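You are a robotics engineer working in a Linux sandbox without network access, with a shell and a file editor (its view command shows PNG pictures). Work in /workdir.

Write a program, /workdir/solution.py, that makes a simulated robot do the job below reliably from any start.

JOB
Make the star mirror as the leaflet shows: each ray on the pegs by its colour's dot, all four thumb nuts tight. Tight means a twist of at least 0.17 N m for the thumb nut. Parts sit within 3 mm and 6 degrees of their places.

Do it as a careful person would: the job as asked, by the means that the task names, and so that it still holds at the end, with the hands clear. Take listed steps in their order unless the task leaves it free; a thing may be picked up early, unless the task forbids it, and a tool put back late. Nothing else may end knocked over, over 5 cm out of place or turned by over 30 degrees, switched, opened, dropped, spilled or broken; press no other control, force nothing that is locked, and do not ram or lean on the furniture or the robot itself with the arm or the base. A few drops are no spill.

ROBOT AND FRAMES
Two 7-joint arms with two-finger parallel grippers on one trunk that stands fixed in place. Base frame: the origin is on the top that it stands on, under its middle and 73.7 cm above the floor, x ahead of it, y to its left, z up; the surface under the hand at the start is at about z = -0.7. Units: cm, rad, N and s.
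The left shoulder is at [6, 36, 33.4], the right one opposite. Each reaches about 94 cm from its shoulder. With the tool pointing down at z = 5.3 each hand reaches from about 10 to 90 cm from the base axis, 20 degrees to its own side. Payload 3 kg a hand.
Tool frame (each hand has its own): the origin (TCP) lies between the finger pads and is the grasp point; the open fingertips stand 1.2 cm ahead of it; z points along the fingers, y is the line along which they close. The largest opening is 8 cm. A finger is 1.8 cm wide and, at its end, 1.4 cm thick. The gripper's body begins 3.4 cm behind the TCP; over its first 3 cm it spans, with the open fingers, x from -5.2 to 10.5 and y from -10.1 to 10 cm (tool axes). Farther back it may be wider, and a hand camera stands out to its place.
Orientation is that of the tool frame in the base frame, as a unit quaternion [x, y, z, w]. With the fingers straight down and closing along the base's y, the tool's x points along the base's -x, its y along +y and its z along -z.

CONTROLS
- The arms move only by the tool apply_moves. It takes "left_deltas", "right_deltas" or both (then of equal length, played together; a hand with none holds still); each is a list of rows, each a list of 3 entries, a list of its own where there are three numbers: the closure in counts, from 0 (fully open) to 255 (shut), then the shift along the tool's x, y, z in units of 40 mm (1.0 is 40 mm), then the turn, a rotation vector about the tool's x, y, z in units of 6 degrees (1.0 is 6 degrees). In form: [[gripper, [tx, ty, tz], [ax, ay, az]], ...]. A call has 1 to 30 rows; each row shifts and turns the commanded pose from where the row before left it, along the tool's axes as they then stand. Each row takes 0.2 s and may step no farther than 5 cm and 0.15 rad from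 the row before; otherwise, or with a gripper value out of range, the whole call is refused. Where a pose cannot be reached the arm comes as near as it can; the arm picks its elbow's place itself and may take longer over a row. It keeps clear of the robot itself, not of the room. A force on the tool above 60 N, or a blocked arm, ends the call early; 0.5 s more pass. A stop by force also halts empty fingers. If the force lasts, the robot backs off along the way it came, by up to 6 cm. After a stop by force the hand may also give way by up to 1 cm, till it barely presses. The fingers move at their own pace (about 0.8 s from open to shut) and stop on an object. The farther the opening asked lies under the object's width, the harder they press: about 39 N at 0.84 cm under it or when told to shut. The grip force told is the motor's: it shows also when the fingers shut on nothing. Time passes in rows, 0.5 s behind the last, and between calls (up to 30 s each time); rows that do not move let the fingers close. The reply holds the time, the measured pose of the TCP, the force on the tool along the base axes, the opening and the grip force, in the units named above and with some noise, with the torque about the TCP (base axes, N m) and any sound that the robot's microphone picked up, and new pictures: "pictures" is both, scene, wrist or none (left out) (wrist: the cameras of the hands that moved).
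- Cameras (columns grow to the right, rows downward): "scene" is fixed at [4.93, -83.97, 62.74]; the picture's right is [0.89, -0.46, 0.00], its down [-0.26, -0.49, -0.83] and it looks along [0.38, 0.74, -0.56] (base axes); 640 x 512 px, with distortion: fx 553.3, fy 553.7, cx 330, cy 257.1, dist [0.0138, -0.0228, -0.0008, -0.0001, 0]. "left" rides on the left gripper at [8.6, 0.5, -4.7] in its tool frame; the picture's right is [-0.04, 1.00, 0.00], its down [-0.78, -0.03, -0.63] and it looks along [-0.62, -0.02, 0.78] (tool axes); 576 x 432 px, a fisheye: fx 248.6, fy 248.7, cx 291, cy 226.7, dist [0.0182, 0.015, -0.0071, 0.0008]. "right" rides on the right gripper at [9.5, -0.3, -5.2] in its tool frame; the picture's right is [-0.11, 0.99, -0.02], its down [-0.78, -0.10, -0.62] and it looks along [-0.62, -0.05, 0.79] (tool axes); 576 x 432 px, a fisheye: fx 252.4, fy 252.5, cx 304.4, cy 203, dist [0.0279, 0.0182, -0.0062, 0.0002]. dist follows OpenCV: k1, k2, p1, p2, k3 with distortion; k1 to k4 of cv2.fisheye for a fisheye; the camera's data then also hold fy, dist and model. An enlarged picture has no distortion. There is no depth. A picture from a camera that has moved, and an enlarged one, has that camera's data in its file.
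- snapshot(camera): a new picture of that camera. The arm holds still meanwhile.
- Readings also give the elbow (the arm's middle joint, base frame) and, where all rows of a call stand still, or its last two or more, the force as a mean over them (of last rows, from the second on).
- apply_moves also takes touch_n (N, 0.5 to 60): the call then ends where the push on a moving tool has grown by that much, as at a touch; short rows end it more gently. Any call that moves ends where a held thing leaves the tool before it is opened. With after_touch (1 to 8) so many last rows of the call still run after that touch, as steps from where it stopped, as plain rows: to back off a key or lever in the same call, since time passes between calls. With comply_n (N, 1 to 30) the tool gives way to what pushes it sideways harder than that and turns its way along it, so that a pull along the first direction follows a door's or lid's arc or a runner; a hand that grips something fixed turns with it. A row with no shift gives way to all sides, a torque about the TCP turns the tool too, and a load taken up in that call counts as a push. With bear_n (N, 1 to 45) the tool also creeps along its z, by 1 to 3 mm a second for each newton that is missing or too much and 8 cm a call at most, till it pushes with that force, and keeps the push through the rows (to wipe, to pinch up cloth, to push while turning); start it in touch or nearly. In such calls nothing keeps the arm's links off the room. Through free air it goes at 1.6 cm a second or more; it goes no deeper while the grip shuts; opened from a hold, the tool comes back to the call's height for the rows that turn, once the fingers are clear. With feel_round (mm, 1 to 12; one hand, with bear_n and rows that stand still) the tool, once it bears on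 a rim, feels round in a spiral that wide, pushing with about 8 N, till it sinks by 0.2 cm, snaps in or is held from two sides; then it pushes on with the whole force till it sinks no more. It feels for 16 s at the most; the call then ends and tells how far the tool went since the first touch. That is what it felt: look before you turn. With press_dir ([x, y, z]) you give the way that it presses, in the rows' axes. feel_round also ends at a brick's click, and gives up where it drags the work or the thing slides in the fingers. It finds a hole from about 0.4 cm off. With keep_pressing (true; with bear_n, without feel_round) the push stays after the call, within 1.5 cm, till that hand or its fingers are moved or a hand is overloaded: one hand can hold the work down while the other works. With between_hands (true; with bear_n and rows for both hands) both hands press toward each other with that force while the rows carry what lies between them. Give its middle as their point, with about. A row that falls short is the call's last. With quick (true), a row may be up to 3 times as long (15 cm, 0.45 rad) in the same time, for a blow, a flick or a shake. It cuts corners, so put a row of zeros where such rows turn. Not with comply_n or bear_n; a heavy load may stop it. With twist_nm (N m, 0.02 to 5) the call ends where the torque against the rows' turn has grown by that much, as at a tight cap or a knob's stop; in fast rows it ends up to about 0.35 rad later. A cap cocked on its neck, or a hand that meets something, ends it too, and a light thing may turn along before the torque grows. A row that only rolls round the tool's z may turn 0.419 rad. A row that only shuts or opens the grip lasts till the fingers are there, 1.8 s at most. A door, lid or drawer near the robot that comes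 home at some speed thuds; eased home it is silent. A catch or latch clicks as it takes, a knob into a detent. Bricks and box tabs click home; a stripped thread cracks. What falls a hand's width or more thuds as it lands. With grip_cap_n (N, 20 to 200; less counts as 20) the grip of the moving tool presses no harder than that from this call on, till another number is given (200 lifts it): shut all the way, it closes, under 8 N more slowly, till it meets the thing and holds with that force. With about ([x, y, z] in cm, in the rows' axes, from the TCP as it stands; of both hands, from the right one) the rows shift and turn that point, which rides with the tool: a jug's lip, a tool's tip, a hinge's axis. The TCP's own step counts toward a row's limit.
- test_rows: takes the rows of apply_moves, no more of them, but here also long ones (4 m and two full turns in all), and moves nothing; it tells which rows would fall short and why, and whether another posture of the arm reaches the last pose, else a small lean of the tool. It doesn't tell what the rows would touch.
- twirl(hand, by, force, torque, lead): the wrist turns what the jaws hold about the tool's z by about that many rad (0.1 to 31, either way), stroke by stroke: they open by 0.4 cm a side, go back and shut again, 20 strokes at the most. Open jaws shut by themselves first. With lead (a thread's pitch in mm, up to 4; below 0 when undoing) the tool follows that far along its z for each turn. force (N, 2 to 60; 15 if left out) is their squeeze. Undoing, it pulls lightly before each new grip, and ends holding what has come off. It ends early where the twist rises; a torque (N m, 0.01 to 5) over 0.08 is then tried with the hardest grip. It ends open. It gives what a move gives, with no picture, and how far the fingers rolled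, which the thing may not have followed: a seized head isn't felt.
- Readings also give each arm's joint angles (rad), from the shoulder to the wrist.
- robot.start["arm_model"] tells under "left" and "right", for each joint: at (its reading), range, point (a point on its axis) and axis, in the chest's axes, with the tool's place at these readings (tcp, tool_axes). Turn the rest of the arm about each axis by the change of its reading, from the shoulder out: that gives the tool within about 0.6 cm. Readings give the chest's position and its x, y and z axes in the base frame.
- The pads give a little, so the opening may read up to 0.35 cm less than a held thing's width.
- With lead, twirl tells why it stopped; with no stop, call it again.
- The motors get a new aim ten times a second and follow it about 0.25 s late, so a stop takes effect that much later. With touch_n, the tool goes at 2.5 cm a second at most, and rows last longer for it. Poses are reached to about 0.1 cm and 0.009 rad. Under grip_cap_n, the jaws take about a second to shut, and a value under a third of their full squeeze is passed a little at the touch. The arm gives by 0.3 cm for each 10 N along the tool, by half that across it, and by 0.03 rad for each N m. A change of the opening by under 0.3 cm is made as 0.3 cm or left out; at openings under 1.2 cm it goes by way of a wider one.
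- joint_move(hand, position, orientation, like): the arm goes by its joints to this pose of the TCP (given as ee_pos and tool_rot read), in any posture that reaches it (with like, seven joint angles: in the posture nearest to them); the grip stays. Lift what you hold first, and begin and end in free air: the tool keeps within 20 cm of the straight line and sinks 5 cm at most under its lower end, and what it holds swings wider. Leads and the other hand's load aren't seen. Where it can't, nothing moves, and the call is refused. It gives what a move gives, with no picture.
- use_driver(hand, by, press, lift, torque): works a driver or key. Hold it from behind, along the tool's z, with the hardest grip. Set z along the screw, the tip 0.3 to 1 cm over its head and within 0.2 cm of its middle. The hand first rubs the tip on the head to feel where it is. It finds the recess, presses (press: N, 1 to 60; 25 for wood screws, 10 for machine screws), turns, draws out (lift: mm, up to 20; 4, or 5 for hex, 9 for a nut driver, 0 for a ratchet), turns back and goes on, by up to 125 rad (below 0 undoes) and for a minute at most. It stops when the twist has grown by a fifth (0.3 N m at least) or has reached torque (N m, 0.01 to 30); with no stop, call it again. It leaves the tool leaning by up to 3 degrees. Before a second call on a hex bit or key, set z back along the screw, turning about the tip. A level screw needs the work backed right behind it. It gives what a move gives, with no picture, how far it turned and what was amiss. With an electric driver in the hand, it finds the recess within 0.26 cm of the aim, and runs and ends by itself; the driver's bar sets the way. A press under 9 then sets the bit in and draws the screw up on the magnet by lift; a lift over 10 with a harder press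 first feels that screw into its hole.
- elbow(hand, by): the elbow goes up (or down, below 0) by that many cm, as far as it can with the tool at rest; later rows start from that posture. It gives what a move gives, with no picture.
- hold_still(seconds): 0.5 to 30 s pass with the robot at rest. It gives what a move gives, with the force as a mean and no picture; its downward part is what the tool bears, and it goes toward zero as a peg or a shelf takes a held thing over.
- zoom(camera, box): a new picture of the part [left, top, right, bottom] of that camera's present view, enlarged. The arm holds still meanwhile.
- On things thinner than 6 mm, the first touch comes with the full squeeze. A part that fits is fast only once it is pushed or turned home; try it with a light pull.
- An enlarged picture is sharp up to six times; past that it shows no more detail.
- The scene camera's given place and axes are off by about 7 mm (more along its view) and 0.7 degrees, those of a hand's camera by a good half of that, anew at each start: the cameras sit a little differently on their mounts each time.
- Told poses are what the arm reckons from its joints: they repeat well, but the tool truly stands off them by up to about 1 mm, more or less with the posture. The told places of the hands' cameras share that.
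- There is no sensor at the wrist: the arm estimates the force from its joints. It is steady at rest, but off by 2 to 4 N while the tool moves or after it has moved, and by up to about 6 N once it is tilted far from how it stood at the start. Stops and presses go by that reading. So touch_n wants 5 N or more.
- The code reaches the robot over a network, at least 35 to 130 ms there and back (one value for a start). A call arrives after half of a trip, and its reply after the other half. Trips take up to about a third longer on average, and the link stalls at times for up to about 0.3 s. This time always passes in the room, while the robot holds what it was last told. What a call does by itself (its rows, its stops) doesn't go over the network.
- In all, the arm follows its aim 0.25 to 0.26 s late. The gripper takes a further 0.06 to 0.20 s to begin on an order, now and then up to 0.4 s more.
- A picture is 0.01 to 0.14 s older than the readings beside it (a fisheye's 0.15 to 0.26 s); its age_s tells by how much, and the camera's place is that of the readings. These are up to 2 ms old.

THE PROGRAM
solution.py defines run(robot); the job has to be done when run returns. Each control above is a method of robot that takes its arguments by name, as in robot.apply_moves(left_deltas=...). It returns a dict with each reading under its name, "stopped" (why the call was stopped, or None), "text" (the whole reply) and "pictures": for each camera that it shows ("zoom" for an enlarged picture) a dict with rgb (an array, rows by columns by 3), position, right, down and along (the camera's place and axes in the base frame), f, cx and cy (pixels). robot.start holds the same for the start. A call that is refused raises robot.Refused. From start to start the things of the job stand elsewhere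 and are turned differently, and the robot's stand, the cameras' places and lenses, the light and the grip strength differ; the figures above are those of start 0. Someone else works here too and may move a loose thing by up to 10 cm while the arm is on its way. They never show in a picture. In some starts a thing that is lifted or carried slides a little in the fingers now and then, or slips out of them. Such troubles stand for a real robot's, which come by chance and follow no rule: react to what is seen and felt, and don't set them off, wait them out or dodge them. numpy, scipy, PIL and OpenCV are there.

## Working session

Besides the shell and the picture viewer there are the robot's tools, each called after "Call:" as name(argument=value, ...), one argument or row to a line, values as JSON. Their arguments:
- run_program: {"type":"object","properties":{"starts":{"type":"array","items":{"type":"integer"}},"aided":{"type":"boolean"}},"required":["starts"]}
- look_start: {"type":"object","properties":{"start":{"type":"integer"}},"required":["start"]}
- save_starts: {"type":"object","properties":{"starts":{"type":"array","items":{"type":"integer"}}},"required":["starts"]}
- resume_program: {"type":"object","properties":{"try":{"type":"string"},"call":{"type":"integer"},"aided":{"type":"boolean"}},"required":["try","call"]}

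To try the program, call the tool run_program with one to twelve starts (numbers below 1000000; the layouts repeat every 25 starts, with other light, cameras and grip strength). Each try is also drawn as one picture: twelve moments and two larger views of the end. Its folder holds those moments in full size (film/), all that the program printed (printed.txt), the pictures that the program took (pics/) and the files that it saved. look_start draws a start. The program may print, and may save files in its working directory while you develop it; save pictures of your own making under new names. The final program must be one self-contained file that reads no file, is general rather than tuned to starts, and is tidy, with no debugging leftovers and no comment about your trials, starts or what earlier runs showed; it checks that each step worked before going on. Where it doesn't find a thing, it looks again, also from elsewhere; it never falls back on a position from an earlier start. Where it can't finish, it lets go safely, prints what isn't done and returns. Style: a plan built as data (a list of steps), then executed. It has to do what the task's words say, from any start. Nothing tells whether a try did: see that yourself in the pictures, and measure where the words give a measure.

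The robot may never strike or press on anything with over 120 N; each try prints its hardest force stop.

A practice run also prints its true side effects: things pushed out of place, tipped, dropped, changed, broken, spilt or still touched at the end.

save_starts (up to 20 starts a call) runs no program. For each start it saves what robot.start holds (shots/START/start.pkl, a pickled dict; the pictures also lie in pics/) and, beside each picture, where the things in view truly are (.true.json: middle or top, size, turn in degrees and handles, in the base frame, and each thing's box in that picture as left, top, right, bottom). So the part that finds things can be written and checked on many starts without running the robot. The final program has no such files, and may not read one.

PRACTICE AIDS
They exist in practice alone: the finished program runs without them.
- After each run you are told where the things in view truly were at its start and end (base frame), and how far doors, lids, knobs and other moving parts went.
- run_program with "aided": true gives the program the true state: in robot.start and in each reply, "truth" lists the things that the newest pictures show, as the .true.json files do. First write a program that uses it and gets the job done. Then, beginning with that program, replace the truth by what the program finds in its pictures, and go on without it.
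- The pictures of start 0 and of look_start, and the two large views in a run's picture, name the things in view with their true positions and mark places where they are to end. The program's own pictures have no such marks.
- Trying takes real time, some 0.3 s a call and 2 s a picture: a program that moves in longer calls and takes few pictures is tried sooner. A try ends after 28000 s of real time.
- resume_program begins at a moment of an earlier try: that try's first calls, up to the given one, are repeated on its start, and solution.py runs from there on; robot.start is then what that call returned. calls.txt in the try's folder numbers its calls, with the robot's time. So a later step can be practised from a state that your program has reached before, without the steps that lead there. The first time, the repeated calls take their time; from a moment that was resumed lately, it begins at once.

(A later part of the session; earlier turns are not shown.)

```bash
cd /workdir && cat src/g_find.py src/h_bench.py
```

```text
# ---------------------------------------------------------------- finding things

SURE = 0.8                                          # a score that needs no second guess
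LYING = np.array([2, 2, 0.3, 0.02, 0.02, 0.5])      # how far a pose may be off: shifts and turns
LOOSE = np.array([2, 2, 1.0, 0.3, 0.3, 0.5])


class Chart:
    """A view redrawn as a flat map of a plane, for matching outlines at every place at once."""

    def __init__(self, view, plane, half, cell):
        self.view, self.plane, self.cell = view, plane, cell
        self.half = np.ceil(np.broadcast_to(half, 2) / cell).astype(int)
        x, y = np.meshgrid(*[np.arange(-n, n + 1) * cell for n in self.half])
        self.points = apply(plane, np.stack([x, y, 0 * x], -1))
        self.pixels = view.project(self.points)
        self.open = view.shows(self.pixels) & ~view.behind_hand(self.points)
        self.blur = max(0.4 * cell * view.magnification(plane[:3, 3]), 0.3)
        rgb = self.draw(view.soft)
        gx, gy = (cv2.Sobel(rgb, -1, *order) / 4 for order in ((1, 0), (0, 1)))
        energy = (gx * gx + gy * gy).sum(-1)
        strength = self.open / (energy + (4 + 0.08 * rgb.max(-1)) ** 2)
        field = np.stack([(gx * gx - gy * gy).sum(-1), 2 * (gx * gy).sum(-1)], -1) * strength[..., None]
        self.grain = cv2.GaussianBlur(field.astype(np.float32), (0, 0), 0.6)

    def draw(self, image):
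        return self.view.sample(cv2.GaussianBlur(image, (0, 0), self.blur), self.pixels)

    def sweep(self, image, spots, values):
        """Sums values times the image at spots (cm), for every shift of the spots."""
        spots = np.rint(spots / self.cell).astype(int)
        size = np.abs(spots).max(0)
        stamp = np.zeros((*(2 * size[::-1] + 1), values.shape[1]), np.float32)
        np.add.at(stamp, tuple((spots + size).T[::-1]), values)
        return sum(cv2.filter2D(image[..., k], -1, stamp[..., k], borderType=cv2.BORDER_CONSTANT)
                   for k in range(values.shape[1])) / len(spots)

    def matches(self, kind, frames, count, allowed, apart=0.0):
        """The best places for a thing turned like one of the frames: (score, frame) pairs."""
        shape, eye = kind.shape, apply(inverse(self.plane), self.view.frame[:3, 3])
        face = shape.face()
        tint = self.draw(self.view.tint(kind.colour))
        rise = np.stack([cv2.Sobel(tint, -1, *order) / 4 for order in ((1, 0), (0, 1))], -1)
        rise *= (self.open / np.hypot(norm(rise), 0.1))[..., None]
        tint = (np.minimum(tint / 0.35, 1) * self.open)[..., None]
        found, wanted = [], allowed(self.points)
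        for frame in frames:
            def onto(points):
                points = apply(inverse(self.plane) @ frame, points)
                return (points - points[:, 2:] * (eye - points) / (eye - points)[:, 2:])[:, :2]

            points, normals, _, fades = shape.facing(apply(inverse(frame), self.view.frame[:3, 3]))
            spots = onto(points)
            x, y = unit(onto(points + 0.01 * np.cross(UP, normals)) - spots).T
            score = 0.6 * (self.sweep(self.grain, spots, np.c_[y * y - x * x, -2 * x * y])
                           + np.maximum(self.sweep(rise, spots, np.c_[-y * fades, x * fades]), 0))
            if not kind.glossy:
                score *= self.sweep(tint, onto(face), np.ones((len(face), 1)))
            peaks = wanted & (score > 0.12) & (score == cv2.dilate(score, np.ones((7, 7))))
            for place, value in zip(self.points[peaks], score[peaks]):
                found.append((value, place, frame))
        best = []
        for value, place, frame in sorted(found, key=lambda f: -f[0]):
            if len(best) < count and all(norm(place - taken) >= apart for _, taken, _ in best):
                best.append((value, place, frame))
        return [(value, shifted(frame, place - self.plane[:3, 3])) for value, place, frame in best]


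@dataclass
class Sighting:
    frame: np.ndarray
    score: float            # the share of its outline in sight that the picture confirms


def solve(edges, misses, start, spread, slack):
    """The unknowns that best bring edges onto their matches, heedless of those over slack pixels off."""
    unknowns, trust = np.array(start), np.concatenate([e.weights for e in edges])
    for _ in range(2):
        off = misses(unknowns)
        rates = np.stack([(misses(unknowns + step) - off) / 1e-4 for step in 1e-4 * np.eye(len(start))], 1)
        step = np.zeros(len(start))
        for _ in range(6):
            weighed = rates.T * trust / (slack ** 2 + (off + rates @ step) ** 2)
            step = -np.linalg.solve(weighed @ rates + np.diag(spread ** -2), weighed @ off + unknowns / spread ** 2)
        unknowns += step
    return unknowns


def fit(kind, frame, view, spread, reaches, others=()):
    """Moves a thing's outline onto the edges in a view."""
    pivot = pose(kind.shape.middle)
    start, six = frame @ pivot, np.zeros(6)
    eye, size = inverse(view.frame) @ start, view.magnification(start[:3, 3])
    spread = np.r_[spread[:5], min(spread[5], 1 / kind.folds)]

    def misses(six):
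        return edges.misses(eye @ nudge(six) @ inverse(pivot))

    for reach in reaches:
        edges = view.edges(kind, frame, reach, others)
        six = solve([edges], misses, six, spread, max(0.7, 0.35 * reach * size))
        frame = start @ nudge(six) @ inverse(pivot)
    agree = np.sqrt(edges.weights) * (np.abs(misses(six)) < 0.7 + 0.015 * size)
    edge_on = unit(apply(inverse(frame), view.frame[:3, 3]))[2] < 0.25
    return Sighting(frame, 0 if edge_on else agree.sum() / max(len(agree), 0.15 * len(kind.shape.points)))


def colour_share(kind, frame, view, others=()):
    """How much of a thing's face shows its colour."""
    points = apply(frame, kind.shape.face())
    pixels = view.project(points)
    pixels = pixels[view.shows(pixels) & ~view.hides(points, others)]
    return (view.sample(view.tint(kind.colour), pixels[None]) > 0.2).mean() if len(pixels) else 0


def crown(kind):
    """The middle of a thing's top, in its own frame."""
    return np.array([*kind.shape.middle[:2], kind.shape.high[2]])


def attitudes(kind, frame, cell, yaw_range, tilt=0.0):
    """The frame turned about the thing's crown in even steps, and tilted to all sides."""
    top, step = pose(crown(kind)), 4 * cell / kind.shape.radius
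    steps = round(min(yaw_range, np.pi / kind.folds) / step)
    leans = polar(tilt, np.arange(8 if tilt else 1) * np.pi / 4)
    return [frame @ top @ nudge(np.r_[0, 0, 0, lean]) @ flat((0, 0, 0), k * step) @ inverse(top)
            for lean in leans for k in range(-steps, steps + 1)]


def locate(kind, frame, view, within, yaw_range, spread=LOOSE, tilts=(), others=()):
    """Finds a thing that is within some cm and rad of a pose, or else tilted or off in depth."""
    cell = max(0.02 + 0.018 * kind.shape.radius, 1 / view.magnification(frame[:3, 3]))
    top = apply(frame, crown(kind))
    chart = Chart(view, pose(top), within + 1.3 * kind.shape.radius + kind.shape.high[2], cell)
    sight, best = unit(top - view.frame[:3, 3]), Sighting(frame, 0)
    guesses = [(0, 0)] + [(0, depth) for depth in (-0.7, 0.7) if tilts] + [(tilt, 0) for tilt in tilts]
    for tilt, depth in guesses:
        frames = attitudes(kind, shifted(frame, depth * sight), cell, yaw_range, tilt)
        for _, start in chart.matches(kind, frames, 3, lambda place: norm(place - top) < within):
            sighting = fit(kind, start, view, spread, cell * np.array([4, 3, 2, 1.4, 1, 0.6]), others)
            if not kind.glossy:
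                sighting.score *= min(1, colour_share(kind, sighting.frame, view, others) / 0.7)
            best = max(best, sighting, key=lambda s: s.score)
            if best.score > SURE:
                return best
    return best


def spot(kind, view, plane, half, allowed):
    """Likely places of things of a kind that lie on a plane: (score, frame) pairs."""
    cell = 0.06 + 0.035 * kind.shape.radius
    chart = Chart(view, plane @ pose(crown(kind)), half, cell)
    return chart.matches(kind, attitudes(kind, plane, cell, np.pi), kind.count + 2, allowed, 1.8)


# ---------------------------------------------------------------- what lies where

FOUND = 0.55        # the least score of a thing that counts as seen


@dataclass(eq=False)
class Part:
    kind: Kind
    frame: np.ndarray
    seat: np.ndarray = None                         # its pose on the backboard, once it is fitted
    misses: list = field(default_factory=list)      # the tool poses at which a grip failed

    @property
    def centre(self):
        return apply(self.frame, self.kind.shape.middle)


class Bench:
    """Finds the backboard and the parts with the hand cameras and keeps track of them."""

    def __init__(self, body):
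        self.body = body
        self.cameras = {hand: Camera(body.now["pictures"][hand], body.tool(hand)) for hand in HANDS}
        self.nominal = make_kit()
        self.board, self.parts = None, []
        self.rescale(0.95)

    def rescale(self, scale):
        self.scale = scale
        self.kit = {name: kind.scaled(scale) for name, kind in self.nominal.items()}

    def on_board(self, frame):
        """Turns a pose on the nominal backboard into one in the base frame."""
        return self.board @ pose(frame[:3, 3] * self.scale, frame[:3, :3])

    def solids(self, but=None):
        return [(part.kind.shape, part.frame) for part in self.parts if part is not but]

    def look(self, hand, centre=None, radius=0.0):
        """A picture by a hand's camera; with a centre, enlarged around that place."""
        body, camera = self.body, self.cameras[hand]
        body.rest(hand)
        if centre is not None:
            eye = inverse(body.tool(hand) @ camera.mount)
            seen = apply(eye, centre)
            pixels = camera.lens.pixels(seen + polar(radius, np.arange(8) * np.pi / 4))
            size = np.array(camera.lens.rgb.shape[1::-1])
            box = np.clip([pixels.min(0), pixels.max(0)], 0, size - 1).astype(int)
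            if seen[2] > 0.4 * norm(seen) and np.diff(box, axis=0).min() > 12:
                picture = body.call("zoom", camera=hand, box=box.ravel().tolist())["pictures"]["zoom"]
                return View(picture, camera, body.width(hand))
        return View(body.call("snapshot", camera=hand)["pictures"][hand], camera, body.width(hand))

    def sight(self, hand, kind, frame, within, yaw_range, **options):
        view = self.look(hand, apply(frame, kind.shape.middle), 1.05 * kind.shape.radius + within)
        return locate(kind, frame, view, within, yaw_range, **options)

    def shades(self, view, image, points):
        """The mean of an image in small patches of the backboard, given by their nominal places."""
        patches = points[:, None] + polar(0.2, np.arange(6))
        return view.sample(image, view.project(apply(self.board, patches * self.scale))).mean(1)

    def find_board(self):
        kind = self.kit["backboard"]
        for shift in LOOKOUT_SHIFTS:
            spots = []
            for hand in HANDS:
                self.body.lookout(hand, shift)
            for hand in HANDS:
                found = spot(kind, self.look(hand), pose((40, 0, 1)), (35, 60), lambda p: p[..., 0] > 10)
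                spots += [(abs(frame[1, 3] - self.body.tool(hand)[1, 3]), hand, frame) for _, frame in found[:1]]
            for _, hand, frame in sorted(spots, key=lambda s: s[0]):
                view = self.look(hand, frame[:3, 3], 14)
                sighting = locate(kind, frame, view, 2, np.pi, spread=LYING * (1, 1, 10, 1, 1, 1))
                if sighting.score > FOUND:
                    self.board = sighting.frame
                    corners = np.arange(8) * np.pi / 4
                    brown = corners[self.shades(view, view.soft, polar(STRAP_DOT, corners)).sum(1).argmin()]
                    self.board = self.body.room = flat(frame[:3, 3], yaw_of(sighting.frame) + brown)
                    return
        raise Trouble("the backboard is nowhere in sight")

    def calibrate(self, hand):
        """Measures a camera's mount and colour cast, and the board's pose and scale, from several sides."""
        body, camera, kind = self.body, self.cameras[hand], self.kit["backboard"]
        side, views, seen = np.sign(body.arms[hand].shoulder[1]), [], []
        for x, y, z, yaw in ((0, 5, 19, 0), (0, 5, 10, 0), (0, -4, 10, 0), (0, 0, 9, -1.2), (0, 0, 9, 1.2), (0, 0, 8, 0)):
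            body.travel(hand, [pointing_down(self.board[:3, 3] + (x, side * y, z), side * yaw)])
            view = self.look(hand, self.board[:3, 3], 9.5)
            sighting = locate(kind, self.board, view, 2.5, 0.05, tilts=(0,))
            if sighting.score > FOUND:
                views.append(view)
                seen.append(inverse(view.frame) @ sighting.frame)
        if len(views) < 5:
            raise Trouble(f"the {hand} camera does not see the backboard well")

        def costs(x):
            mount, board = camera.told_mount @ nudge(x[:6]), self.board @ flat(x[6:9], x[9])
            gaps = [gap(board, view.tool @ mount @ pose(frame[:3, 3] * (1 + x[10]), frame[:3, :3]))
                    for view, frame in zip(views, seen)]
            return np.r_[(gaps / np.repeat([0.02, 0.002], 3)).ravel(), x[:6] / np.repeat([0.5, 0.01], 3)]

        x = least_squares(costs, np.zeros(11), method="lm").x
        camera.mount, self.board = camera.told_mount @ nudge(x[:6]), self.board @ flat(x[6:9], x[9])
        self.rescale(self.scale * (1 + x[10]))
        white = np.median([self.shades(view, view.soft, polar(3.4, RAY_ANGLES)) for view in views], (0, 1))
        camera.white = (white / white.max()).astype(np.float32)
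        self.feel_height(hand)

    def feel_height(self, hand):
        """Touches the board's middle with the fingertips, which ties the camera's heights to theirs."""
        body, centre = self.body, self.board[:3, 3]
        way = [pointing_down(centre + (TIP + z) * UP, yaw_of(self.board)) for z in (6, 2, -2)]
        body.open_to(hand, 0.6)
        body.travel(hand, way[:2])
        body.slide(hand, way[1])
        if not body.slide(hand, way[2], 0.2, TOUCH):
            raise Trouble("the fingers did not find the backboard")
        rise = (body.tool(hand)[2, 3] - TIP - centre[2]) * UP
        self.board = body.room = shifted(self.board, rise)
        self.cameras[hand].mount = shifted(self.cameras[hand].mount, -rise)
        body.slide(hand, way[0])

    def refresh_board(self, hand):
        """Measures the board anew, which also takes up the arm's own error in this posture."""
        spread = np.array([0.1, 0.1, 0.05, 0.0002, 0.0002, 0.01])
        sighting = fit(self.kit["backboard"], self.board, self.look(hand), spread, (0.3, 0.2, 0.1), self.solids())
        if sighting.score > FOUND:
            self.board = flat(sighting.frame[:3, 3], yaw_of(sighting.frame))

    def dot_colours(self, hand):
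        self.body.travel(hand, [pointing_down(self.board[:3, 3] + (3, 0, 16), 0, 20 * DEG)])
        view = self.look(hand, self.board[:3, 3], 11)
        pink, teal = (self.shades(view, view.tint(colour), polar(RAY_DOT, RAY_ANGLES)) for colour in ("pink", "teal"))
        return ["pink" if more > np.median(pink - teal) else "teal" for more in pink - teal]

    def clashes(self, kind, frame):
        """Whether a known part already fills that place."""
        points = apply(frame, kind.shape.face())
        for part in self.parts:
            shape = part.kind.shape
            covered = (shape.over[shape.cells(apply(inverse(part.frame), points))] > 0).mean()
            if covered > 0.55 or norm((part.centre - points.mean(0))[:2]) < 0.8:
                return True
        return False

    def lacking(self, kinds):
        return [kind for kind in kinds if sum(part.kind is kind for part in self.parts) < kind.count]

    def survey(self, kinds):
        """Looks over the table, from several places if need be, for the parts not yet known."""
        tiles = [apply(self.board, (x, y, -0.8)) for x in (0, -20) for y in (-25, 25, -45, 45, 0)]

        def allowed(points):
            return apply(inverse(self.board), points)[..., 0] < 24

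        for shift, crosswise in itertools.product(LOOKOUT_SHIFTS, (False, True)):
            for hand in HANDS:
                self.body.lookout(hand, shift)
            for tile in tiles:
                hand = HANDS[int((tile[1] < 0) != crosswise)]
                view = self.look(hand, tile, 19)
                for kind in self.lacking(kinds):
                    for score, frame in spot(kind, view, flat(tile, yaw_of(self.board)), 20, allowed):
                        if score > 0.26 and self.lacking([kind]) and not self.clashes(kind, frame):
                            sighting = self.sight(hand, kind, frame, 1.2, 0.2 * kind.folds, tilts=(0.3, 0.6))
                            if sighting.score > FOUND and not self.clashes(kind, sighting.frame):
                                self.parts.append(Part(kind, sighting.frame))
                if not self.lacking(kinds):
                    return
```

```bash
cd /workdir && cat src/i_work.py x1.py dev.py lg.sh ed.py
```

```text
# ---------------------------------------------------------------- handling parts

SPARE = 0.4         # the gap between each open finger and the part
HOVER = 6.0         # the height from which a hand comes down


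def turns(folds):
    count = min(folds, 12)
    return [flat((0, 0, 0), 2 * np.pi * k / count) for k in range(count)]


def backed(tool, by):
    return tool @ pose((0, 0, -by))


def other_hand(hand):
    return HANDS[hand == "left"]


@dataclass
class Move:
    """How a part gets from where it lies to a target."""
    hand: str
    grip: Grip
    hold: np.ndarray        # the tool's pose in the part's frame
    turn: np.ndarray        # by how much the part is turned against the target, as its symmetry allows


class Fitter:
    """Picks parts up and puts them in place."""

    def __init__(self, body, bench):
        self.body, self.bench = body, bench

    def crowding(self, part, tool, width):
        """A cost for open fingers that come near other things or near a grip that failed."""
        cost = sum(4 * max(0, 1 - norm(gap(miss, tool)[:2]) / 1.5 - 1.2 * norm(np.cross(miss[:3, 1], tool[:3, 1])))
                   for miss in part.misses)
        for margin, price in ((0.1, 8), (0.5, 1)):
            x, y = np.meshgrid(np.linspace(-1, 1, 7) * (FINGER_WIDTH / 2 + margin),
                               width / 2 + np.linspace(0, 1, 7) * (SPARE + FINGER_DEPTH + margin))
            tips = apply(tool, [np.stack([x, side * y, TIP + 0 * x], -1) for side in (-1, 1)])
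            for shape, frame in self.bench.solids(but=part):
                points = apply(inverse(frame), tips)
                cost += price * (shape.over[shape.cells(points)] > points[..., 2]).any()
        return cost

    def effort(self, hand, way):
        stances = self.body.stances(hand, way, 1)
        return stances[0][0] if stances else np.inf

    def choose(self, part, target, folds, leans):
        """The best hand and grip for taking a part to a target, or None."""
        scale, best = self.bench.scale, (np.inf, None)
        hands = sorted(HANDS, key=lambda hand: norm(part.centre - self.body.arms[hand].shoulder))
        for lean, hand, grip in itertools.product(leans, hands, part.kind.grips):
            cost, hold = grip.cost + 12 * abs(lean) + 1.5 * hands.index(hand), grip.tool(scale, lean)
            if cost >= best[0]:
                continue
            picks = []
            for turn in turns(part.kind.folds):
                tool = part.frame @ turn @ hold
                picks.append((self.crowding(part, tool, grip.width * scale)
                              + self.effort(hand, [backed(tool, HOVER), tool]), turn))
            pick_cost, pick = min(picks, key=lambda p: p[0])
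            if cost + pick_cost >= best[0]:
                continue
            put_cost, put = min(((self.effort(hand, self.way_down(target @ turn @ hold)), turn)
                                 for turn in turns(folds)), key=lambda p: p[0])
            if cost + pick_cost + put_cost < best[0]:
                best = cost + pick_cost + put_cost, Move(hand, grip, pick @ hold, put @ inverse(pick))
        return best[1]

    @staticmethod
    def way_down(tool):
        return [shifted(tool, HOVER * UP), tool]

    def check_place(self, hand, part, within, yaw_range):
        """Looks at a loose part again; forgets it if it is no longer there."""
        sighting = self.bench.sight(hand, part.kind, part.frame, within, yaw_range, tilts=(0.3,),
                                    others=self.bench.solids(but=part))
        if sighting.score < FOUND:
            self.bench.parts.remove(part)
            raise Trouble(f"the {part.kind.name} is no longer where it was")
        moved, part.frame = gap(part.frame, sighting.frame), sighting.frame
        return moved

    def pick(self, part, move):
        body, hand, scale = self.body, move.hand, self.bench.scale
        width = move.grip.width * scale
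        body.lookout(other_hand(hand))
        body.open_to(hand, width + 2 * SPARE)
        body.travel(hand, [backed(part.frame @ move.hold, height) for height in (HOVER, 0)])
        self.check_place(hand, part, 1.2, 0.15)
        low = part.kind.shape.high[2] - move.grip.place[2] + 1.0
        for _ in range(3):
            body.settle(hand, backed(part.frame @ move.hold, low))
            if norm(self.check_place(hand, part, 0.6, 0)[:3]) < 0.15:
                break
        tool = part.frame @ move.hold
        part.misses.append(tool)
        body.slide(hand, backed(body.settle(hand, backed(tool, low)), -low), 0.2, TOUCH)
        if -gap(tool, body.tool(hand))[2] > (move.grip.highest - move.grip.place[2]) * scale:
            raise Trouble(f"a finger met something beside the {part.kind.name}")
        body.open_to(hand, 0)
        if abs(body.width(hand) - width + 0.1) > 0.3:
            body.open_to(hand, width + 2 * SPARE)
            raise Trouble(f"the fingers did not close on the {part.kind.name}")
        self.carry(hand, part, move.hold)
        body.slide(hand, shifted(body.aim[hand], (HOVER - 0.5) * UP), 1.0)

    def carry(self, hand, part, hold):
        self.body.load[hand] = apply(inverse(hold), part.kind.shape.points[::10])

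    def check_hold(self, part, move):
        """Measures how the part sits in the fingers now."""
        body, hand = self.body, move.hand
        if body.width(hand) < move.grip.width * self.bench.scale - 0.6:
            raise Trouble(f"the {part.kind.name} slipped out of the fingers")
        sighting = self.bench.sight(hand, part.kind, body.tool(hand) @ inverse(move.hold), 0.8, 0.1, tilts=(0.3,))
        if sighting.score < FOUND:
            raise Trouble(f"the {part.kind.name} does not sit in the fingers as it should")
        move.hold = inverse(sighting.frame) @ body.tool(hand)
        self.carry(hand, part, move.hold)

    def insert(self, part, move, seat, floor):
        """Lowers a held part onto its pegs or studs, with the fingertips no lower than floor."""
        body, bench, hand = self.body, self.bench, move.hand

        def goal():
            return bench.on_board(seat) @ move.turn @ move.hold

        self.check_hold(part, move)
        body.travel(hand, self.way_down(goal()))
        bench.refresh_board(hand)
        caught = part.kind.caught * bench.scale
        for _ in range(3):
            body.settle(hand, shifted(goal(), (caught + 1.8) * UP))
            self.check_hold(part, move)
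            aim = body.settle(hand, shifted(goal(), (caught + 1.8) * UP))
            room = body.fingertips(hand)[:, 2].min() - bench.board[2, 3] - floor * bench.scale
            body.slide(hand, shifted(aim, -min(caught + 1.85, room) * UP), 0.15, TOUCH)
            if body.tool(hand)[2, 3] - goal()[2, 3] < caught:
                return
        raise Trouble(f"the {part.kind.name} does not go onto its seat")

    def release(self, part, move):
        body, hand = self.body, move.hand
        part.frame = body.tool(hand) @ inverse(move.hold)
        body.open_to(hand, move.grip.width * self.bench.scale + 0.45)
        body.load[hand] = np.zeros((0, 3))
        body.slide(hand, shifted(body.aim[hand], HOVER * UP), 1.0)


@wrapped
def run(robot):
    body=Body(robot); bench=Bench(body); F=Fitter(body,bench)
    for h in HANDS: body.slide(h,shifted(body.tool(h),UP*(36-body.tool(h)[2,3])),4)
    bench.find_board()
    near=HANDS[int(bench.board[1,3]<0)]
    for h in sorted(HANDS,key=lambda h:h==near):
        bench.calibrate(h); say(bench.board,'%.4f'%(bench.scale*22.736))
        if h==near: cols=bench.dot_colours(h)
        body.lookout(h); body.open_to(h,8)
    bench.survey(list(bench.kit.values())[1:])
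    steps=[(cols[k]+' ray',flat(polar(RAY_SEAT,RAY_ANGLES[k]),RAY_ANGLES[k]),1,-.1) for k in (0,2,4,6,1,3,5,7)]
    steps+=[('hanger strap',flat((STRAP_PEG,0,0)),1,-.1),('mirror',flat((0,0,0),np.pi/4),4,0),('clamp ring',flat((0,0,PLY)),4,MIRROR_HEIGHT+.1)]
    steps+=[('thumb nut',flat(polar(STUD_CIRCLE,a,PLY+RING_HEIGHT)),12,MIRROR_HEIGHT+.1) for a in STUD_ANGLES[:2]]
    for name,seat,folds,floor in steps:
        part=[p for p in bench.parts if p.kind.name==name and p.seat is None][0]
        m=F.choose(part,bench.on_board(seat),folds,(0,.17,-.17) if name!='thumb nut' else (0,))
        F.pick(part,m); F.insert(part,m,seat,floor)
        say('at',gap(bench.on_board(seat)@m.turn,body.tool(m.hand)@inverse(m.hold)),body.force(m.hand))
        if name=='thumb nut':
            for k in range(5):
                r=body.call('twirl',hand=m.hand,by=31,force=20,torque=.25,lead=.8)
                body.aim[m.hand]=body.tool(m.hand)
                bench.sight(m.hand,part.kind,shifted(bench.on_board(seat),UP*((body.tool(m.hand)@inverse(m.hold))[2,3]-bench.on_board(seat)[2,3])),.8,3,tilts=(.3,))
        F.release(part,m)
        s=bench.sight(m.hand,part.kind,bench.on_board(seat)@m.turn,.8,.1*part.kind.folds,tilts=(.2,),others=bench.solids(but=part))
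        part.frame=s.frame; part.seat=seat
        body.lookout(m.hand)
# ---- development logging
import sys,pickle,time,traceback,functools
np.set_printoptions(suppress=True,precision=2,linewidth=200)
DEV=dict(n=0,depth=0,body=None)
def short(x):
    if isinstance(x,np.ndarray) and x.shape==(4,4): return '<%.2f %.2f %.2f y%.1f t%.1f>'%(*x[:3,3],yaw_of(x)/DEG,min(tilt_of(x),np.pi-tilt_of(x))/DEG)
    if isinstance(x,Kind): return x.name
    if isinstance(x,Part): return x.kind.name+short(x.frame)
    if isinstance(x,Sighting): return 'S%.2f%s'%(x.score,short(x.frame))
    if isinstance(x,(float,np.floating)): return '%.2f'%x
    if isinstance(x,(list,tuple)): return '['+' '.join(short(y) for y in x[:8])+']'
    if isinstance(x,(str,int,bool,np.bool_,np.ndarray)) or x is None: return str(x)
    if type(x).__name__ in('Grip','Move','Step','Hold'): return '{'+' '.join(short(v) for v in vars(x).values())+'}'
    return ''
def say(*a): print(' '*DEV['depth']+' '.join(x if isinstance(x,str) else short(x) for x in a),flush=True)
def logged(f,enter=True):
    @functools.wraps(f)
    def g(*a,**k):
        head=f.__name__+' '+' '.join(short(x) for x in a)
        if enter: say('%s @%.0f #%d'%(head,DEV['body'].now['clock'] if DEV['body'] else 0,DEV['n']))
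        DEV['depth']+=1
        try: r=f(*a,**k)
        except Exception as e: say('!!',f.__name__,repr(e)); raise
        finally: DEV['depth']-=1
        if not enter: say(head,'->',r)
        elif r is not None: say(' ->',r)
        return r
    return g
_call=Body.call
def call(self,name,**k):
    DEV['body']=self; r=_call(self,name,**k); DEV['n']+=1
    if r.get('stopped') or name=='twirl' or 'sound' in r['text'].lower(): say('  #%d'%DEV['n'],name,str(r.get('stopped'))[:100],[l for l in r['text'].split('\n') if not l.startswith(('left_','right_','clock','chest'))] if name=='twirl' or 'sound' in r['text'].lower() else '',*[self.tool(h) for h in HANDS if h+'_deltas' in k or k.get('hand')==h])
    return r
Body.call=call
_locate=locate
def locate(kind,frame,view,*a,**k):
    t=time.time(); r=_locate(kind,frame,view,*a,**k); say('locate #%d'%DEV['n'],kind,frame,'->',r,'d',gap(frame,r.frame)*[1,1,1,57,57,57],'%.1fs'%(time.time()-t))
    im=view.rgb[...,::-1].astype('u1').copy()
    for p in view.outline(kind.shape,r.frame,k.get('others',()))[1]: cv2.circle(im,tuple(np.rint(p).astype(int)),1,(0,255,0),-1)
    cv2.putText(im,'%d %.2f'%(DEV['n'],r.score),(5,25),0,.9,(0,0,255),2); cv2.imwrite('v%04d.jpg'%DEV['n'],im)
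    if r.score<.75:
        v=copy.copy(view); v.tints={}; v.soft=None; v.rgb=v.rgb.astype('u1'); c=v.camera; v.camera=None
        pickle.dump((kind.name,kind.shape.radius,frame,vars(v),c.mount,c.white,a,{x:y for x,y in k.items() if x!='others'},[(s.high,f) for s,f in k.get('others',())]),open('v%04d.pkl'%DEV['n'],'wb'))
    return r
def instrument(cls,names,enter=True):
    for n in names.split():
        if hasattr(cls,n): setattr(cls,n,logged(getattr(cls,n),enter))
instrument(Bench,'find_board calibrate survey dot_colours')
instrument(Fitter,'choose pick insert release press tighten set_down relay recover fit_part')
_ot=Body.open_to
def ot(self,hand,w,**k):
    _ot(self,hand,w,**k)
    if w==0: say('closed',self.width(hand),self.now[hand+'_grip_force'],self.force(hand),self.tool(hand))
Body.open_to=ot
_rb=Bench.refresh_board
def rb(self,hand):
    b=self.board; _rb(self,hand); say('board',gap(b,self.board)[[0,1,2,5]]*[1,1,1,57],'' if b is not self.board else 'FAILED')
Bench.refresh_board=rb
def wrapped(main):
    def run(robot):
        old=sys.stdout; sys.stdout=open('log.txt','w'); t=time.time()
        try: main(robot)
        except Exception: traceback.print_exc(file=sys.stdout); print('CRASH',file=old)
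        finally:
            print('END',time.time()-t,DEV['body'].now['clock']); sys.stdout.close(); sys.stdout=old
    return run
#!/bin/bash
sed 's/\(locate #[0-9]*\) [a-z ]*<[^>]*> -> /\1 /; s/stopped in row.*the commanded */touch /; s/  */ /g' $1/log.txt | cut -c1-${2:-170}
def sub(p,*pairs):
    s=open(p).read()
    for a,b in pairs:
        assert a in s,(p,a); s=s.replace(a,b)
    open(p,'w').write(s)
def span(p,a,b,new):
    s=open(p).read(); i=s.index(a); j=s.index(b,i+1) if b else len(s)
    open(p,'w').write(s[:i]+new+s[j:])
```

View /workdir/start0/pics/000_scene.png

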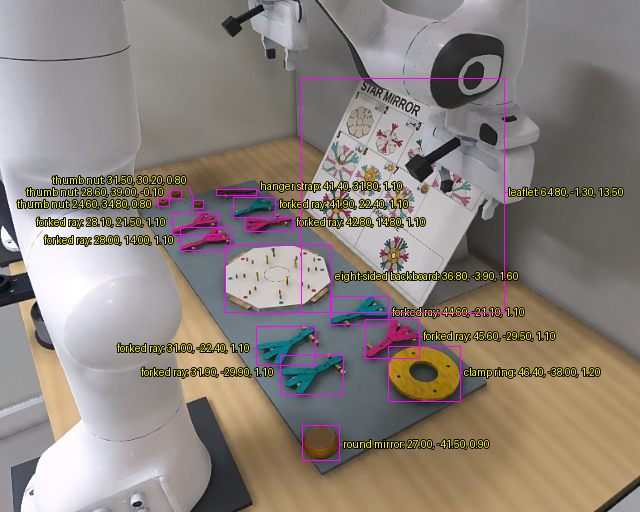

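```bash
cd /workdir && ls runs && ./lg.sh runs/012_start29 200 | tail -90; cat solution.py | tail -40
```

```text
002_start5
004_start5
005_start55
006_start7
007_start7
008_start32
009_start10
009_start5
010_start25
010_start26
010_start28
010_start36
010_start4
010_start7
010_start8
010_start9
011_start32
011_start35
011_start50
012_start29
013_start29
 closed 1.21 46.90 [0.3 0.7 1.1] <33.80 31.14 2.37 y166.6 t0.4>
insert pink ray<33.53 31.18 1.43 y-13.7 t0.1> {right {[0.25 0 -0.25] 0 1.33 0.06 0.00} <0.24 0.00 0.96 y180.0 t0.0> <0.00 0.00 0.00 y0.0 t0.0>} <6.84 -2.83 0.00 y-22.5 t0.0> -0.10 @314 #279
 locate #281 S0.83<33.54 31.22 6.94 y-13.7 t0.2> d [-0.01 0.01 0.05 -0.04 -0.27 -0.24] 0.1s
 board [-0. -0.01 -0.02 0.18] 
 locate #287 S0.87<44.66 -0.02 3.77 y-29.3 t0.1> d [ 0.02 -0.01 0.01 -0.29 0.11 0.11] 0.1s
 #289 apply_moves touch <44.89 -0.07 2.72 y150.8 t0.4>
at [ 0.01 0.05 0.3 -0. 0. 0. ] [ 0.5 0.6 -0.6]
release pink ray<33.53 31.18 1.43 y-13.7 t0.1> {right {[0.25 0 -0.25] 0 1.33 0.06 0.00} <0.23 0.00 0.94 y-179.9 t0.4> <0.00 0.00 0.00 y0.0 t0.0>} @324 #289
locate #293 S0.85<44.67 0.07 1.53 y-29.0 t0.2> d [-0.02 0.07 0.04 0.13 0.19 0.3 ] 0.1s
choose hanger strap<51.14 39.28 1.55 y20.5 t0.9> <47.05 2.47 1.49 y-6.8 t0.0> 1 [0 0.17 -0.17] @331 #294
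 -> {left {[-0.50 0 -0.20] 0 1.11 0.18 0.00} <-0.48 0.00 1.01 y180.0 t0.0> <0.00 0.00 0.00 y0.0 t0.0>}
pick hanger strap<51.14 39.28 1.55 y20.5 t0.9> {left {[-0.50 0 -0.20] 0 1.11 0.18 0.00} <-0.48 0.00 1.01 y180.0 t0.0> <0.00 0.00 0.00 y0.0 t0.0>} @331 #294
 locate #298 S0.90<51.18 39.29 1.42 y20.5 t0.2> d [ 0.04 0. -0.14 -0.68 -0.46 -0.08] 0.1s
 locate #301 S0.88<51.17 39.30 1.42 y20.5 t0.2> d [-0. 0. 0. -0.26 0.03 0.04] 0.1s
 closed 0.92 47.20 [1.4 0.5 1.1] <50.73 39.14 2.41 y-159.4 t0.2>
insert hanger strap<51.17 39.30 1.42 y20.5 t0.2> {left {[-0.50 0 -0.20] 0 1.11 0.18 0.00} <-0.48 0.00 1.01 y180.0 t0.0> <0.00 0.00 0.00 y0.0 t0.0>} <9.00 0.00 0.00 y0.0 t0.0> -0.10 @343 #305
 locate #307 S0.86<51.15 39.32 6.91 y20.6 t0.2> d [-0.01 0.02 -0.02 -0.04 -0.08 0.02] 0.1s
 board [0.06 0.05 0.05 0.22] 
 locate #313 S0.89<47.11 2.51 3.86 y-6.6 t0.2> d [-0.01 -0.01 0.01 -0.02 0.05 -0.01] 0.1s
at [ 0.08 -0.03 0.22 -0. -0. -0. ] [ 2.1 -0.6 2.3]
release hanger strap<51.17 39.30 1.42 y20.5 t0.2> {left {[-0.50 0 -0.20] 0 1.11 0.18 0.00} <-0.48 -0.01 0.99 y180.0 t0.1> <0.00 0.00 0.00 y0.0 t0.0>} @354 #315
locate #319 S0.89<47.18 2.53 1.50 y-6.6 t0.2> d [ 0.07 -0. -0.03 -0.2 -0.1 -0.03] 0.1s
choose mirror<27.60 -34.52 0.64 y-7.3 t0.3> <38.48 3.54 1.53 y38.4 t0.0> 4 [0 0.17 -0.17] @361 #320
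 -> {left {[0 0 0.55] 0 4.60 1.00 0.00} <0.00 0.00 1.73 y150.0 t0.0> <0.00 0.00 0.00 y-60.0 t0.0>}
pick mirror<27.60 -34.52 0.64 y-7.3 t0.3> {left {[0 0 0.55] 0 4.60 1.00 0.00} <0.00 0.00 1.73 y150.0 t0.0> <0.00 0.00 0.00 y-60.0 t0.0>} @361 #320
 locate #325 S0.89<27.64 -34.52 0.65 y-7.3 t0.4> d [ 0.03 0.01 0.01 0.05 -0.61 0. ] 0.1s
 locate #329 S0.91<27.62 -34.52 0.65 y-7.3 t0.2> d [-0.01 -0. 0. 0.11 0.18 0. ] 0.1s
 closed 4.30 46.70 [ 1.6 -0.8 2.7] <27.62 -34.53 2.52 y142.6 t0.2>
insert mirror<27.62 -34.52 0.65 y-7.3 t0.2> {left {[0 0 0.55] 0 4.60 1.00 0.00} <0.00 0.00 1.73 y150.0 t0.0> <0.00 0.00 0.00 y-60.0 t0.0>} <0.00 0.00 0.00 y45.0 t0.0> 0 @379 #333
 locate #335 S0.90<27.62 -34.52 6.09 y-7.4 t0.1> d [-0.01 0. -0.16 0.02 0.1 0. ] 0.1s
 board [ 0.01 -0.01 -0. 0.09] 
 locate #341 S0.87<38.54 3.52 3.63 y-21.8 t0.2> d [ 0. 0.01 0.08 -0.06 0.22 0. ] 0.1s
 #343 apply_moves touch <38.55 3.55 3.38 y128.2 t0.3>
at [ 0.05 0.07 0.03 0. 0. -0.01] [ 2.5 -1.3 1.7]
release mirror<27.62 -34.52 0.65 y-7.3 t0.2> {left {[0 0 0.55] 0 4.60 1.00 0.00} <-0.01 -0.02 1.82 y150.0 t0.3> <0.00 0.00 0.00 y-60.0 t0.0>} @390 #343
locate #347 S0.88<38.56 3.56 1.55 y-21.5 t0.3> d [ 0.04 0.06 0.02 -0.14 -0.29 0. ] 0.1s
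choose clamp ring<40.85 -34.01 1.30 y-16.9 t0.3> <38.50 3.53 1.90 y-6.5 t0.0> 4 [0 0.17 -0.17] @396 #348
 -> {right {[2.83 2.83 0.05] 2.36 3.55 0.30 0.00} <2.73 -2.73 1.25 y-135.0 t0.0> <0.00 0.00 0.00 y0.0 t0.0>}
pick clamp ring<40.85 -34.01 1.30 y-16.9 t0.3> {right {[2.83 2.83 0.05] 2.36 3.55 0.30 0.00} <2.73 -2.73 1.25 y-135.0 t0.0> <0.00 0.00 0.00 y0.0 t0.0>} @396 #348
 locate #352 S0.92<40.87 -33.94 1.41 y-16.9 t0.0> d [ 0. 0.06 0.11 0.07 0.26 -0.02] 0.1s
 locate #355 S0.92<40.85 -33.95 1.42 y-16.9 t0.0> d [-0.02 -0.01 0. 0. 0. -0.01] 0.1s
 closed 3.30 47.20 [-0.1 3. 0.7] <42.71 -37.35 2.70 y-151.8 t0.2>
insert clamp ring<40.85 -33.95 1.42 y-16.9 t0.0> {right {[2.83 2.83 0.05] 2.36 3.55 0.30 0.00} <2.73 -2.73 1.25 y-135.0 t0.0> <0.00 0.00 0.00 y0.0 t0.0>} <0.00 0.00 0.38 y0.0 t0.0> 1.72 @409 #359
 locate #361 S0.85<40.85 -33.91 6.89 y-17.8 t0.2> d [ 0.01 0.07 -0.07 -0.02 0.13 -1.03] 0.1s
 board [-0.05 0.05 0. -0.06] 
 locate #368 S0.88<38.42 3.57 5.18 y-6.3 t0.0> d [-0.03 -0.05 0.01 -0.04 0.02 0.12] 0.1s
at [ 0.03 0.02 1.15 -0. 0. -0. ] [0.6 2.9 0.7]
release clamp ring<40.85 -33.95 1.42 y-16.9 t0.0> {right {[2.83 2.83 0.05] 2.36 3.55 0.30 0.00} <2.79 -2.69 1.28 y-134.1 t0.2> <0.00 0.00 0.00 y0.0 t0.0>} @420 #370
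locate #374 S0.83<38.51 3.61 1.87 y-6.6 t0.0> d [ 0.06 0.03 -0.03 -0.01 -0.04 -0.06] 0.2s
choose thumb nut<36.28 41.44 0.68 y19.2 t0.9> <42.67 3.10 2.48 y-6.6 t0.0> 12 [0] @427 #375
 -> {left {[0 0 0.50] 0.26 2.42 1.00 0.00} <0.00 0.00 1.68 y165.0 t0.0> <0.00 0.00 0.00 y-0.0 t0.0>}
pick thumb nut<36.28 41.44 0.68 y19.2 t0.9> {left {[0 0 0.50] 0.26 2.42 1.00 0.00} <0.00 0.00 1.68 y165.0 t0.0> <0.00 0.00 0.00 y-0.0 t0.0>} @427 #375
 locate #379 S0.92<36.23 41.40 0.74 y19.0 t0.0> d [-0.06 -0.02 0.06 -0.84 -0.32 -0.22] 0.1s
 locate #382 S0.93<36.25 41.40 0.69 y19.1 t0.0> d [ 0.01 -0.01 -0.05 0.05 -0.01 0.04] 0.1s
 closed 2.16 46.80 [ 1.1 -0.9 -0.5] <36.24 41.35 2.30 y-176.1 t0.3>
insert thumb nut<36.25 41.40 0.69 y19.1 t0.0> {left {[0 0 0.50] 0.26 2.42 1.00 0.00} <0.00 0.00 1.68 y165.0 t0.0> <0.00 0.00 0.00 y-0.0 t0.0>} <4.40 0.00 0.98 y0.0 t0.0> 1.72 @440 #386
 locate #388 S0.89<36.21 41.37 6.29 y28.2 t0.5> d [-0.02 -0. 0.15 -0.24 -0.64 9.3 ] 0.1s
 board [ 0.06 -0.02 0.01 0.03] 
 locate #394 S0.91<42.74 3.08 5.24 y-6.6 t0.0> d [-0.01 -0. 0. 0.11 0.05 -0.12] 0.1s
 #396 apply_moves touch <42.77 3.03 4.62 y149.1 t0.6>
at [-0.01 -0.01 0.53 0. -0. -0. ] [ 0.9 -0.8 1.2]
 #397 twirl None [head pan, tilt: [0.113, 1.063] fingers rolled: 19.897 strokes: 7] <42.61 3.01 4.39 y-91.5 t0.4>
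locate #399 S0.80<42.63 2.95 2.77 y20.9 t0.1> d [-0.08 -0.13 -0.02 -0.1 -0.01 27.33] 0.8s
 #400 twirl None [head pan, tilt: [0.113, 1.063] fingers rolled: 15.708 strokes: 6] <42.60 2.98 4.34 y-92.4 t0.3>
locate #402 S0.77<42.64 2.96 2.58 y-10.1 t0.1> d [-0.08 -0.13 -0.16 -0.07 0.04 -3.52] 0.7s
 #403 twirl the twist at the wrist rose to the torque asked for [head pan, tilt: [0.113, 1.063] fingers rolled: 6.353 strokes: 5 stopped: the twist at the wrist rose to the torque asked for] <42.64 2.
locate #405 S0.73<42.69 2.90 2.51 y-8.7 t0.2> d [-0.02 -0.18 -0.25 0.15 0.05 -2.16] 0.8s
 #406 twirl None [head pan, tilt: [0.113, 1.063] fingers rolled: 5.812 strokes: 10] <42.75 2.96 4.38 y-120.9 t0.3>
locate #408 S0.83<42.74 2.90 2.52 y-12.0 t0.1> d [ 0.03 -0.17 -0.26 -0.09 0.05 -5.48] 0.1s
 #409 twirl the arm has no room for the strokes [head pan, tilt: [0.113, 1.063] fingers rolled: 0.035 strokes: 5 stopped: the arm has no room for the strokes] <42.75 2.97 4.36 y-121.3 t0.2>
locate #411 S0.82<42.73 2.91 2.52 y-11.2 t0.1> d [ 0.01 -0.16 -0.24 -0.09 0.05 -4.65] 0.1s
release thumb nut<36.25 41.40 0.69 y19.1 t0.0> {left {[0 0 0.50] 0.26 2.42 1.00 0.00} <0.06 -0.02 1.60 y155.8 t0.6> <0.00 0.00 0.00 y-0.0 t0.0>} @724 #411
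 !! release Trouble('the left arm fell short of [42.8 3. 10.4]')
Traceback (most recent call last):
 File "solution.py", line 1327, in run
 try: main(robot)
 ~~~~^^^^^^^
 File "solution.py", line 1356, in run
 F.release(part,m)
 ~~~~~~~~~^^^^^^^^
 File "solution.py", line 1287, in g
 try: r=f(*a,**k)
 ~^^^^^^^^
 File "solution.py", line 1263, in release
 body.slide(hand, shifted(body.aim[hand], HOVER * UP), 1.0)
 ~~~~~~~~~~^^^^^^^^^^^^^^^^^^^^^^^^^^^^^^^^^^^^^^^^^^^^^^^^
 File "solution.py", line 383, in slide
 raise Trouble(f"the {hand} arm fell short of {np.round(goal[:3, 3], 1)}")
<run_path>.Trouble: the left arm fell short of [42.8 3. 10.4]
END 1178.6624982357025 726.6
import numpy as np,sys,time
def run(robot):
    sys.stdout=open('log.txt','w'); t0=time.time()
    def go(rows,tag='',**k):
        r=robot.apply_moves(left_deltas=rows,**k)
        print(tag,'%.1f'%r['clock'],np.round(r['left_ee_pos'],2),r['left_ft_force'],r['left_moment'],r['left_width'],r['left_grip_force'],np.round(r['left_joint angles'],2)[[0,2,4,6]],(r['stopped'] or '')[:70],[l for l in r['text'].split('\n') if not l.startswith(('left_','right_','clock','chest','head','stopped'))],flush=True)
        return r
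    Z=[0,0,0]; U=np.radians(6)
    def roll(g,a,n,dz=0): return [[g,[0,0,dz/4/n],[0,0,a/n/U]]]*n
    print(robot.start['text'])
    go([[255,Z,Z]]*2,'rest',grip_cap_n=20)
    go(roll(255,1.2,4),'first'); tot=1.2
    for k in range(9):
        go([[160,Z,Z]]+roll(160,-4,10)+[[160,[0,0,.049/4],Z]],'back')
        go([[255,Z,Z]],'shut')
        r=go(roll(255,4,10),'turn',twist_nm=.1); tot+=4
        if r['stopped']: break
    for j in range(4):
        go([[160,Z,Z]]+roll(160,-3.14,10),'back'); go([[255,Z,Z]]*3,'shut',grip_cap_n=200)
        r=go(roll(255,3.14,30),'slow',twist_nm=.08)
        if r['stopped']: break
    go([[160,Z,Z]]+roll(160,-2.09,10),'back'); go([[255,Z,Z]]*3,'shut')
    for k in range(36):
        r=go(roll(255,.06,2)+[[255,Z,Z]]*2,'step')
        if k%6==0: print([t for t in robot.snapshot(camera='left')['truth'] if 'nut' in t['name'] and t['centre'][1]<20 or 'back' in t['name']])
```

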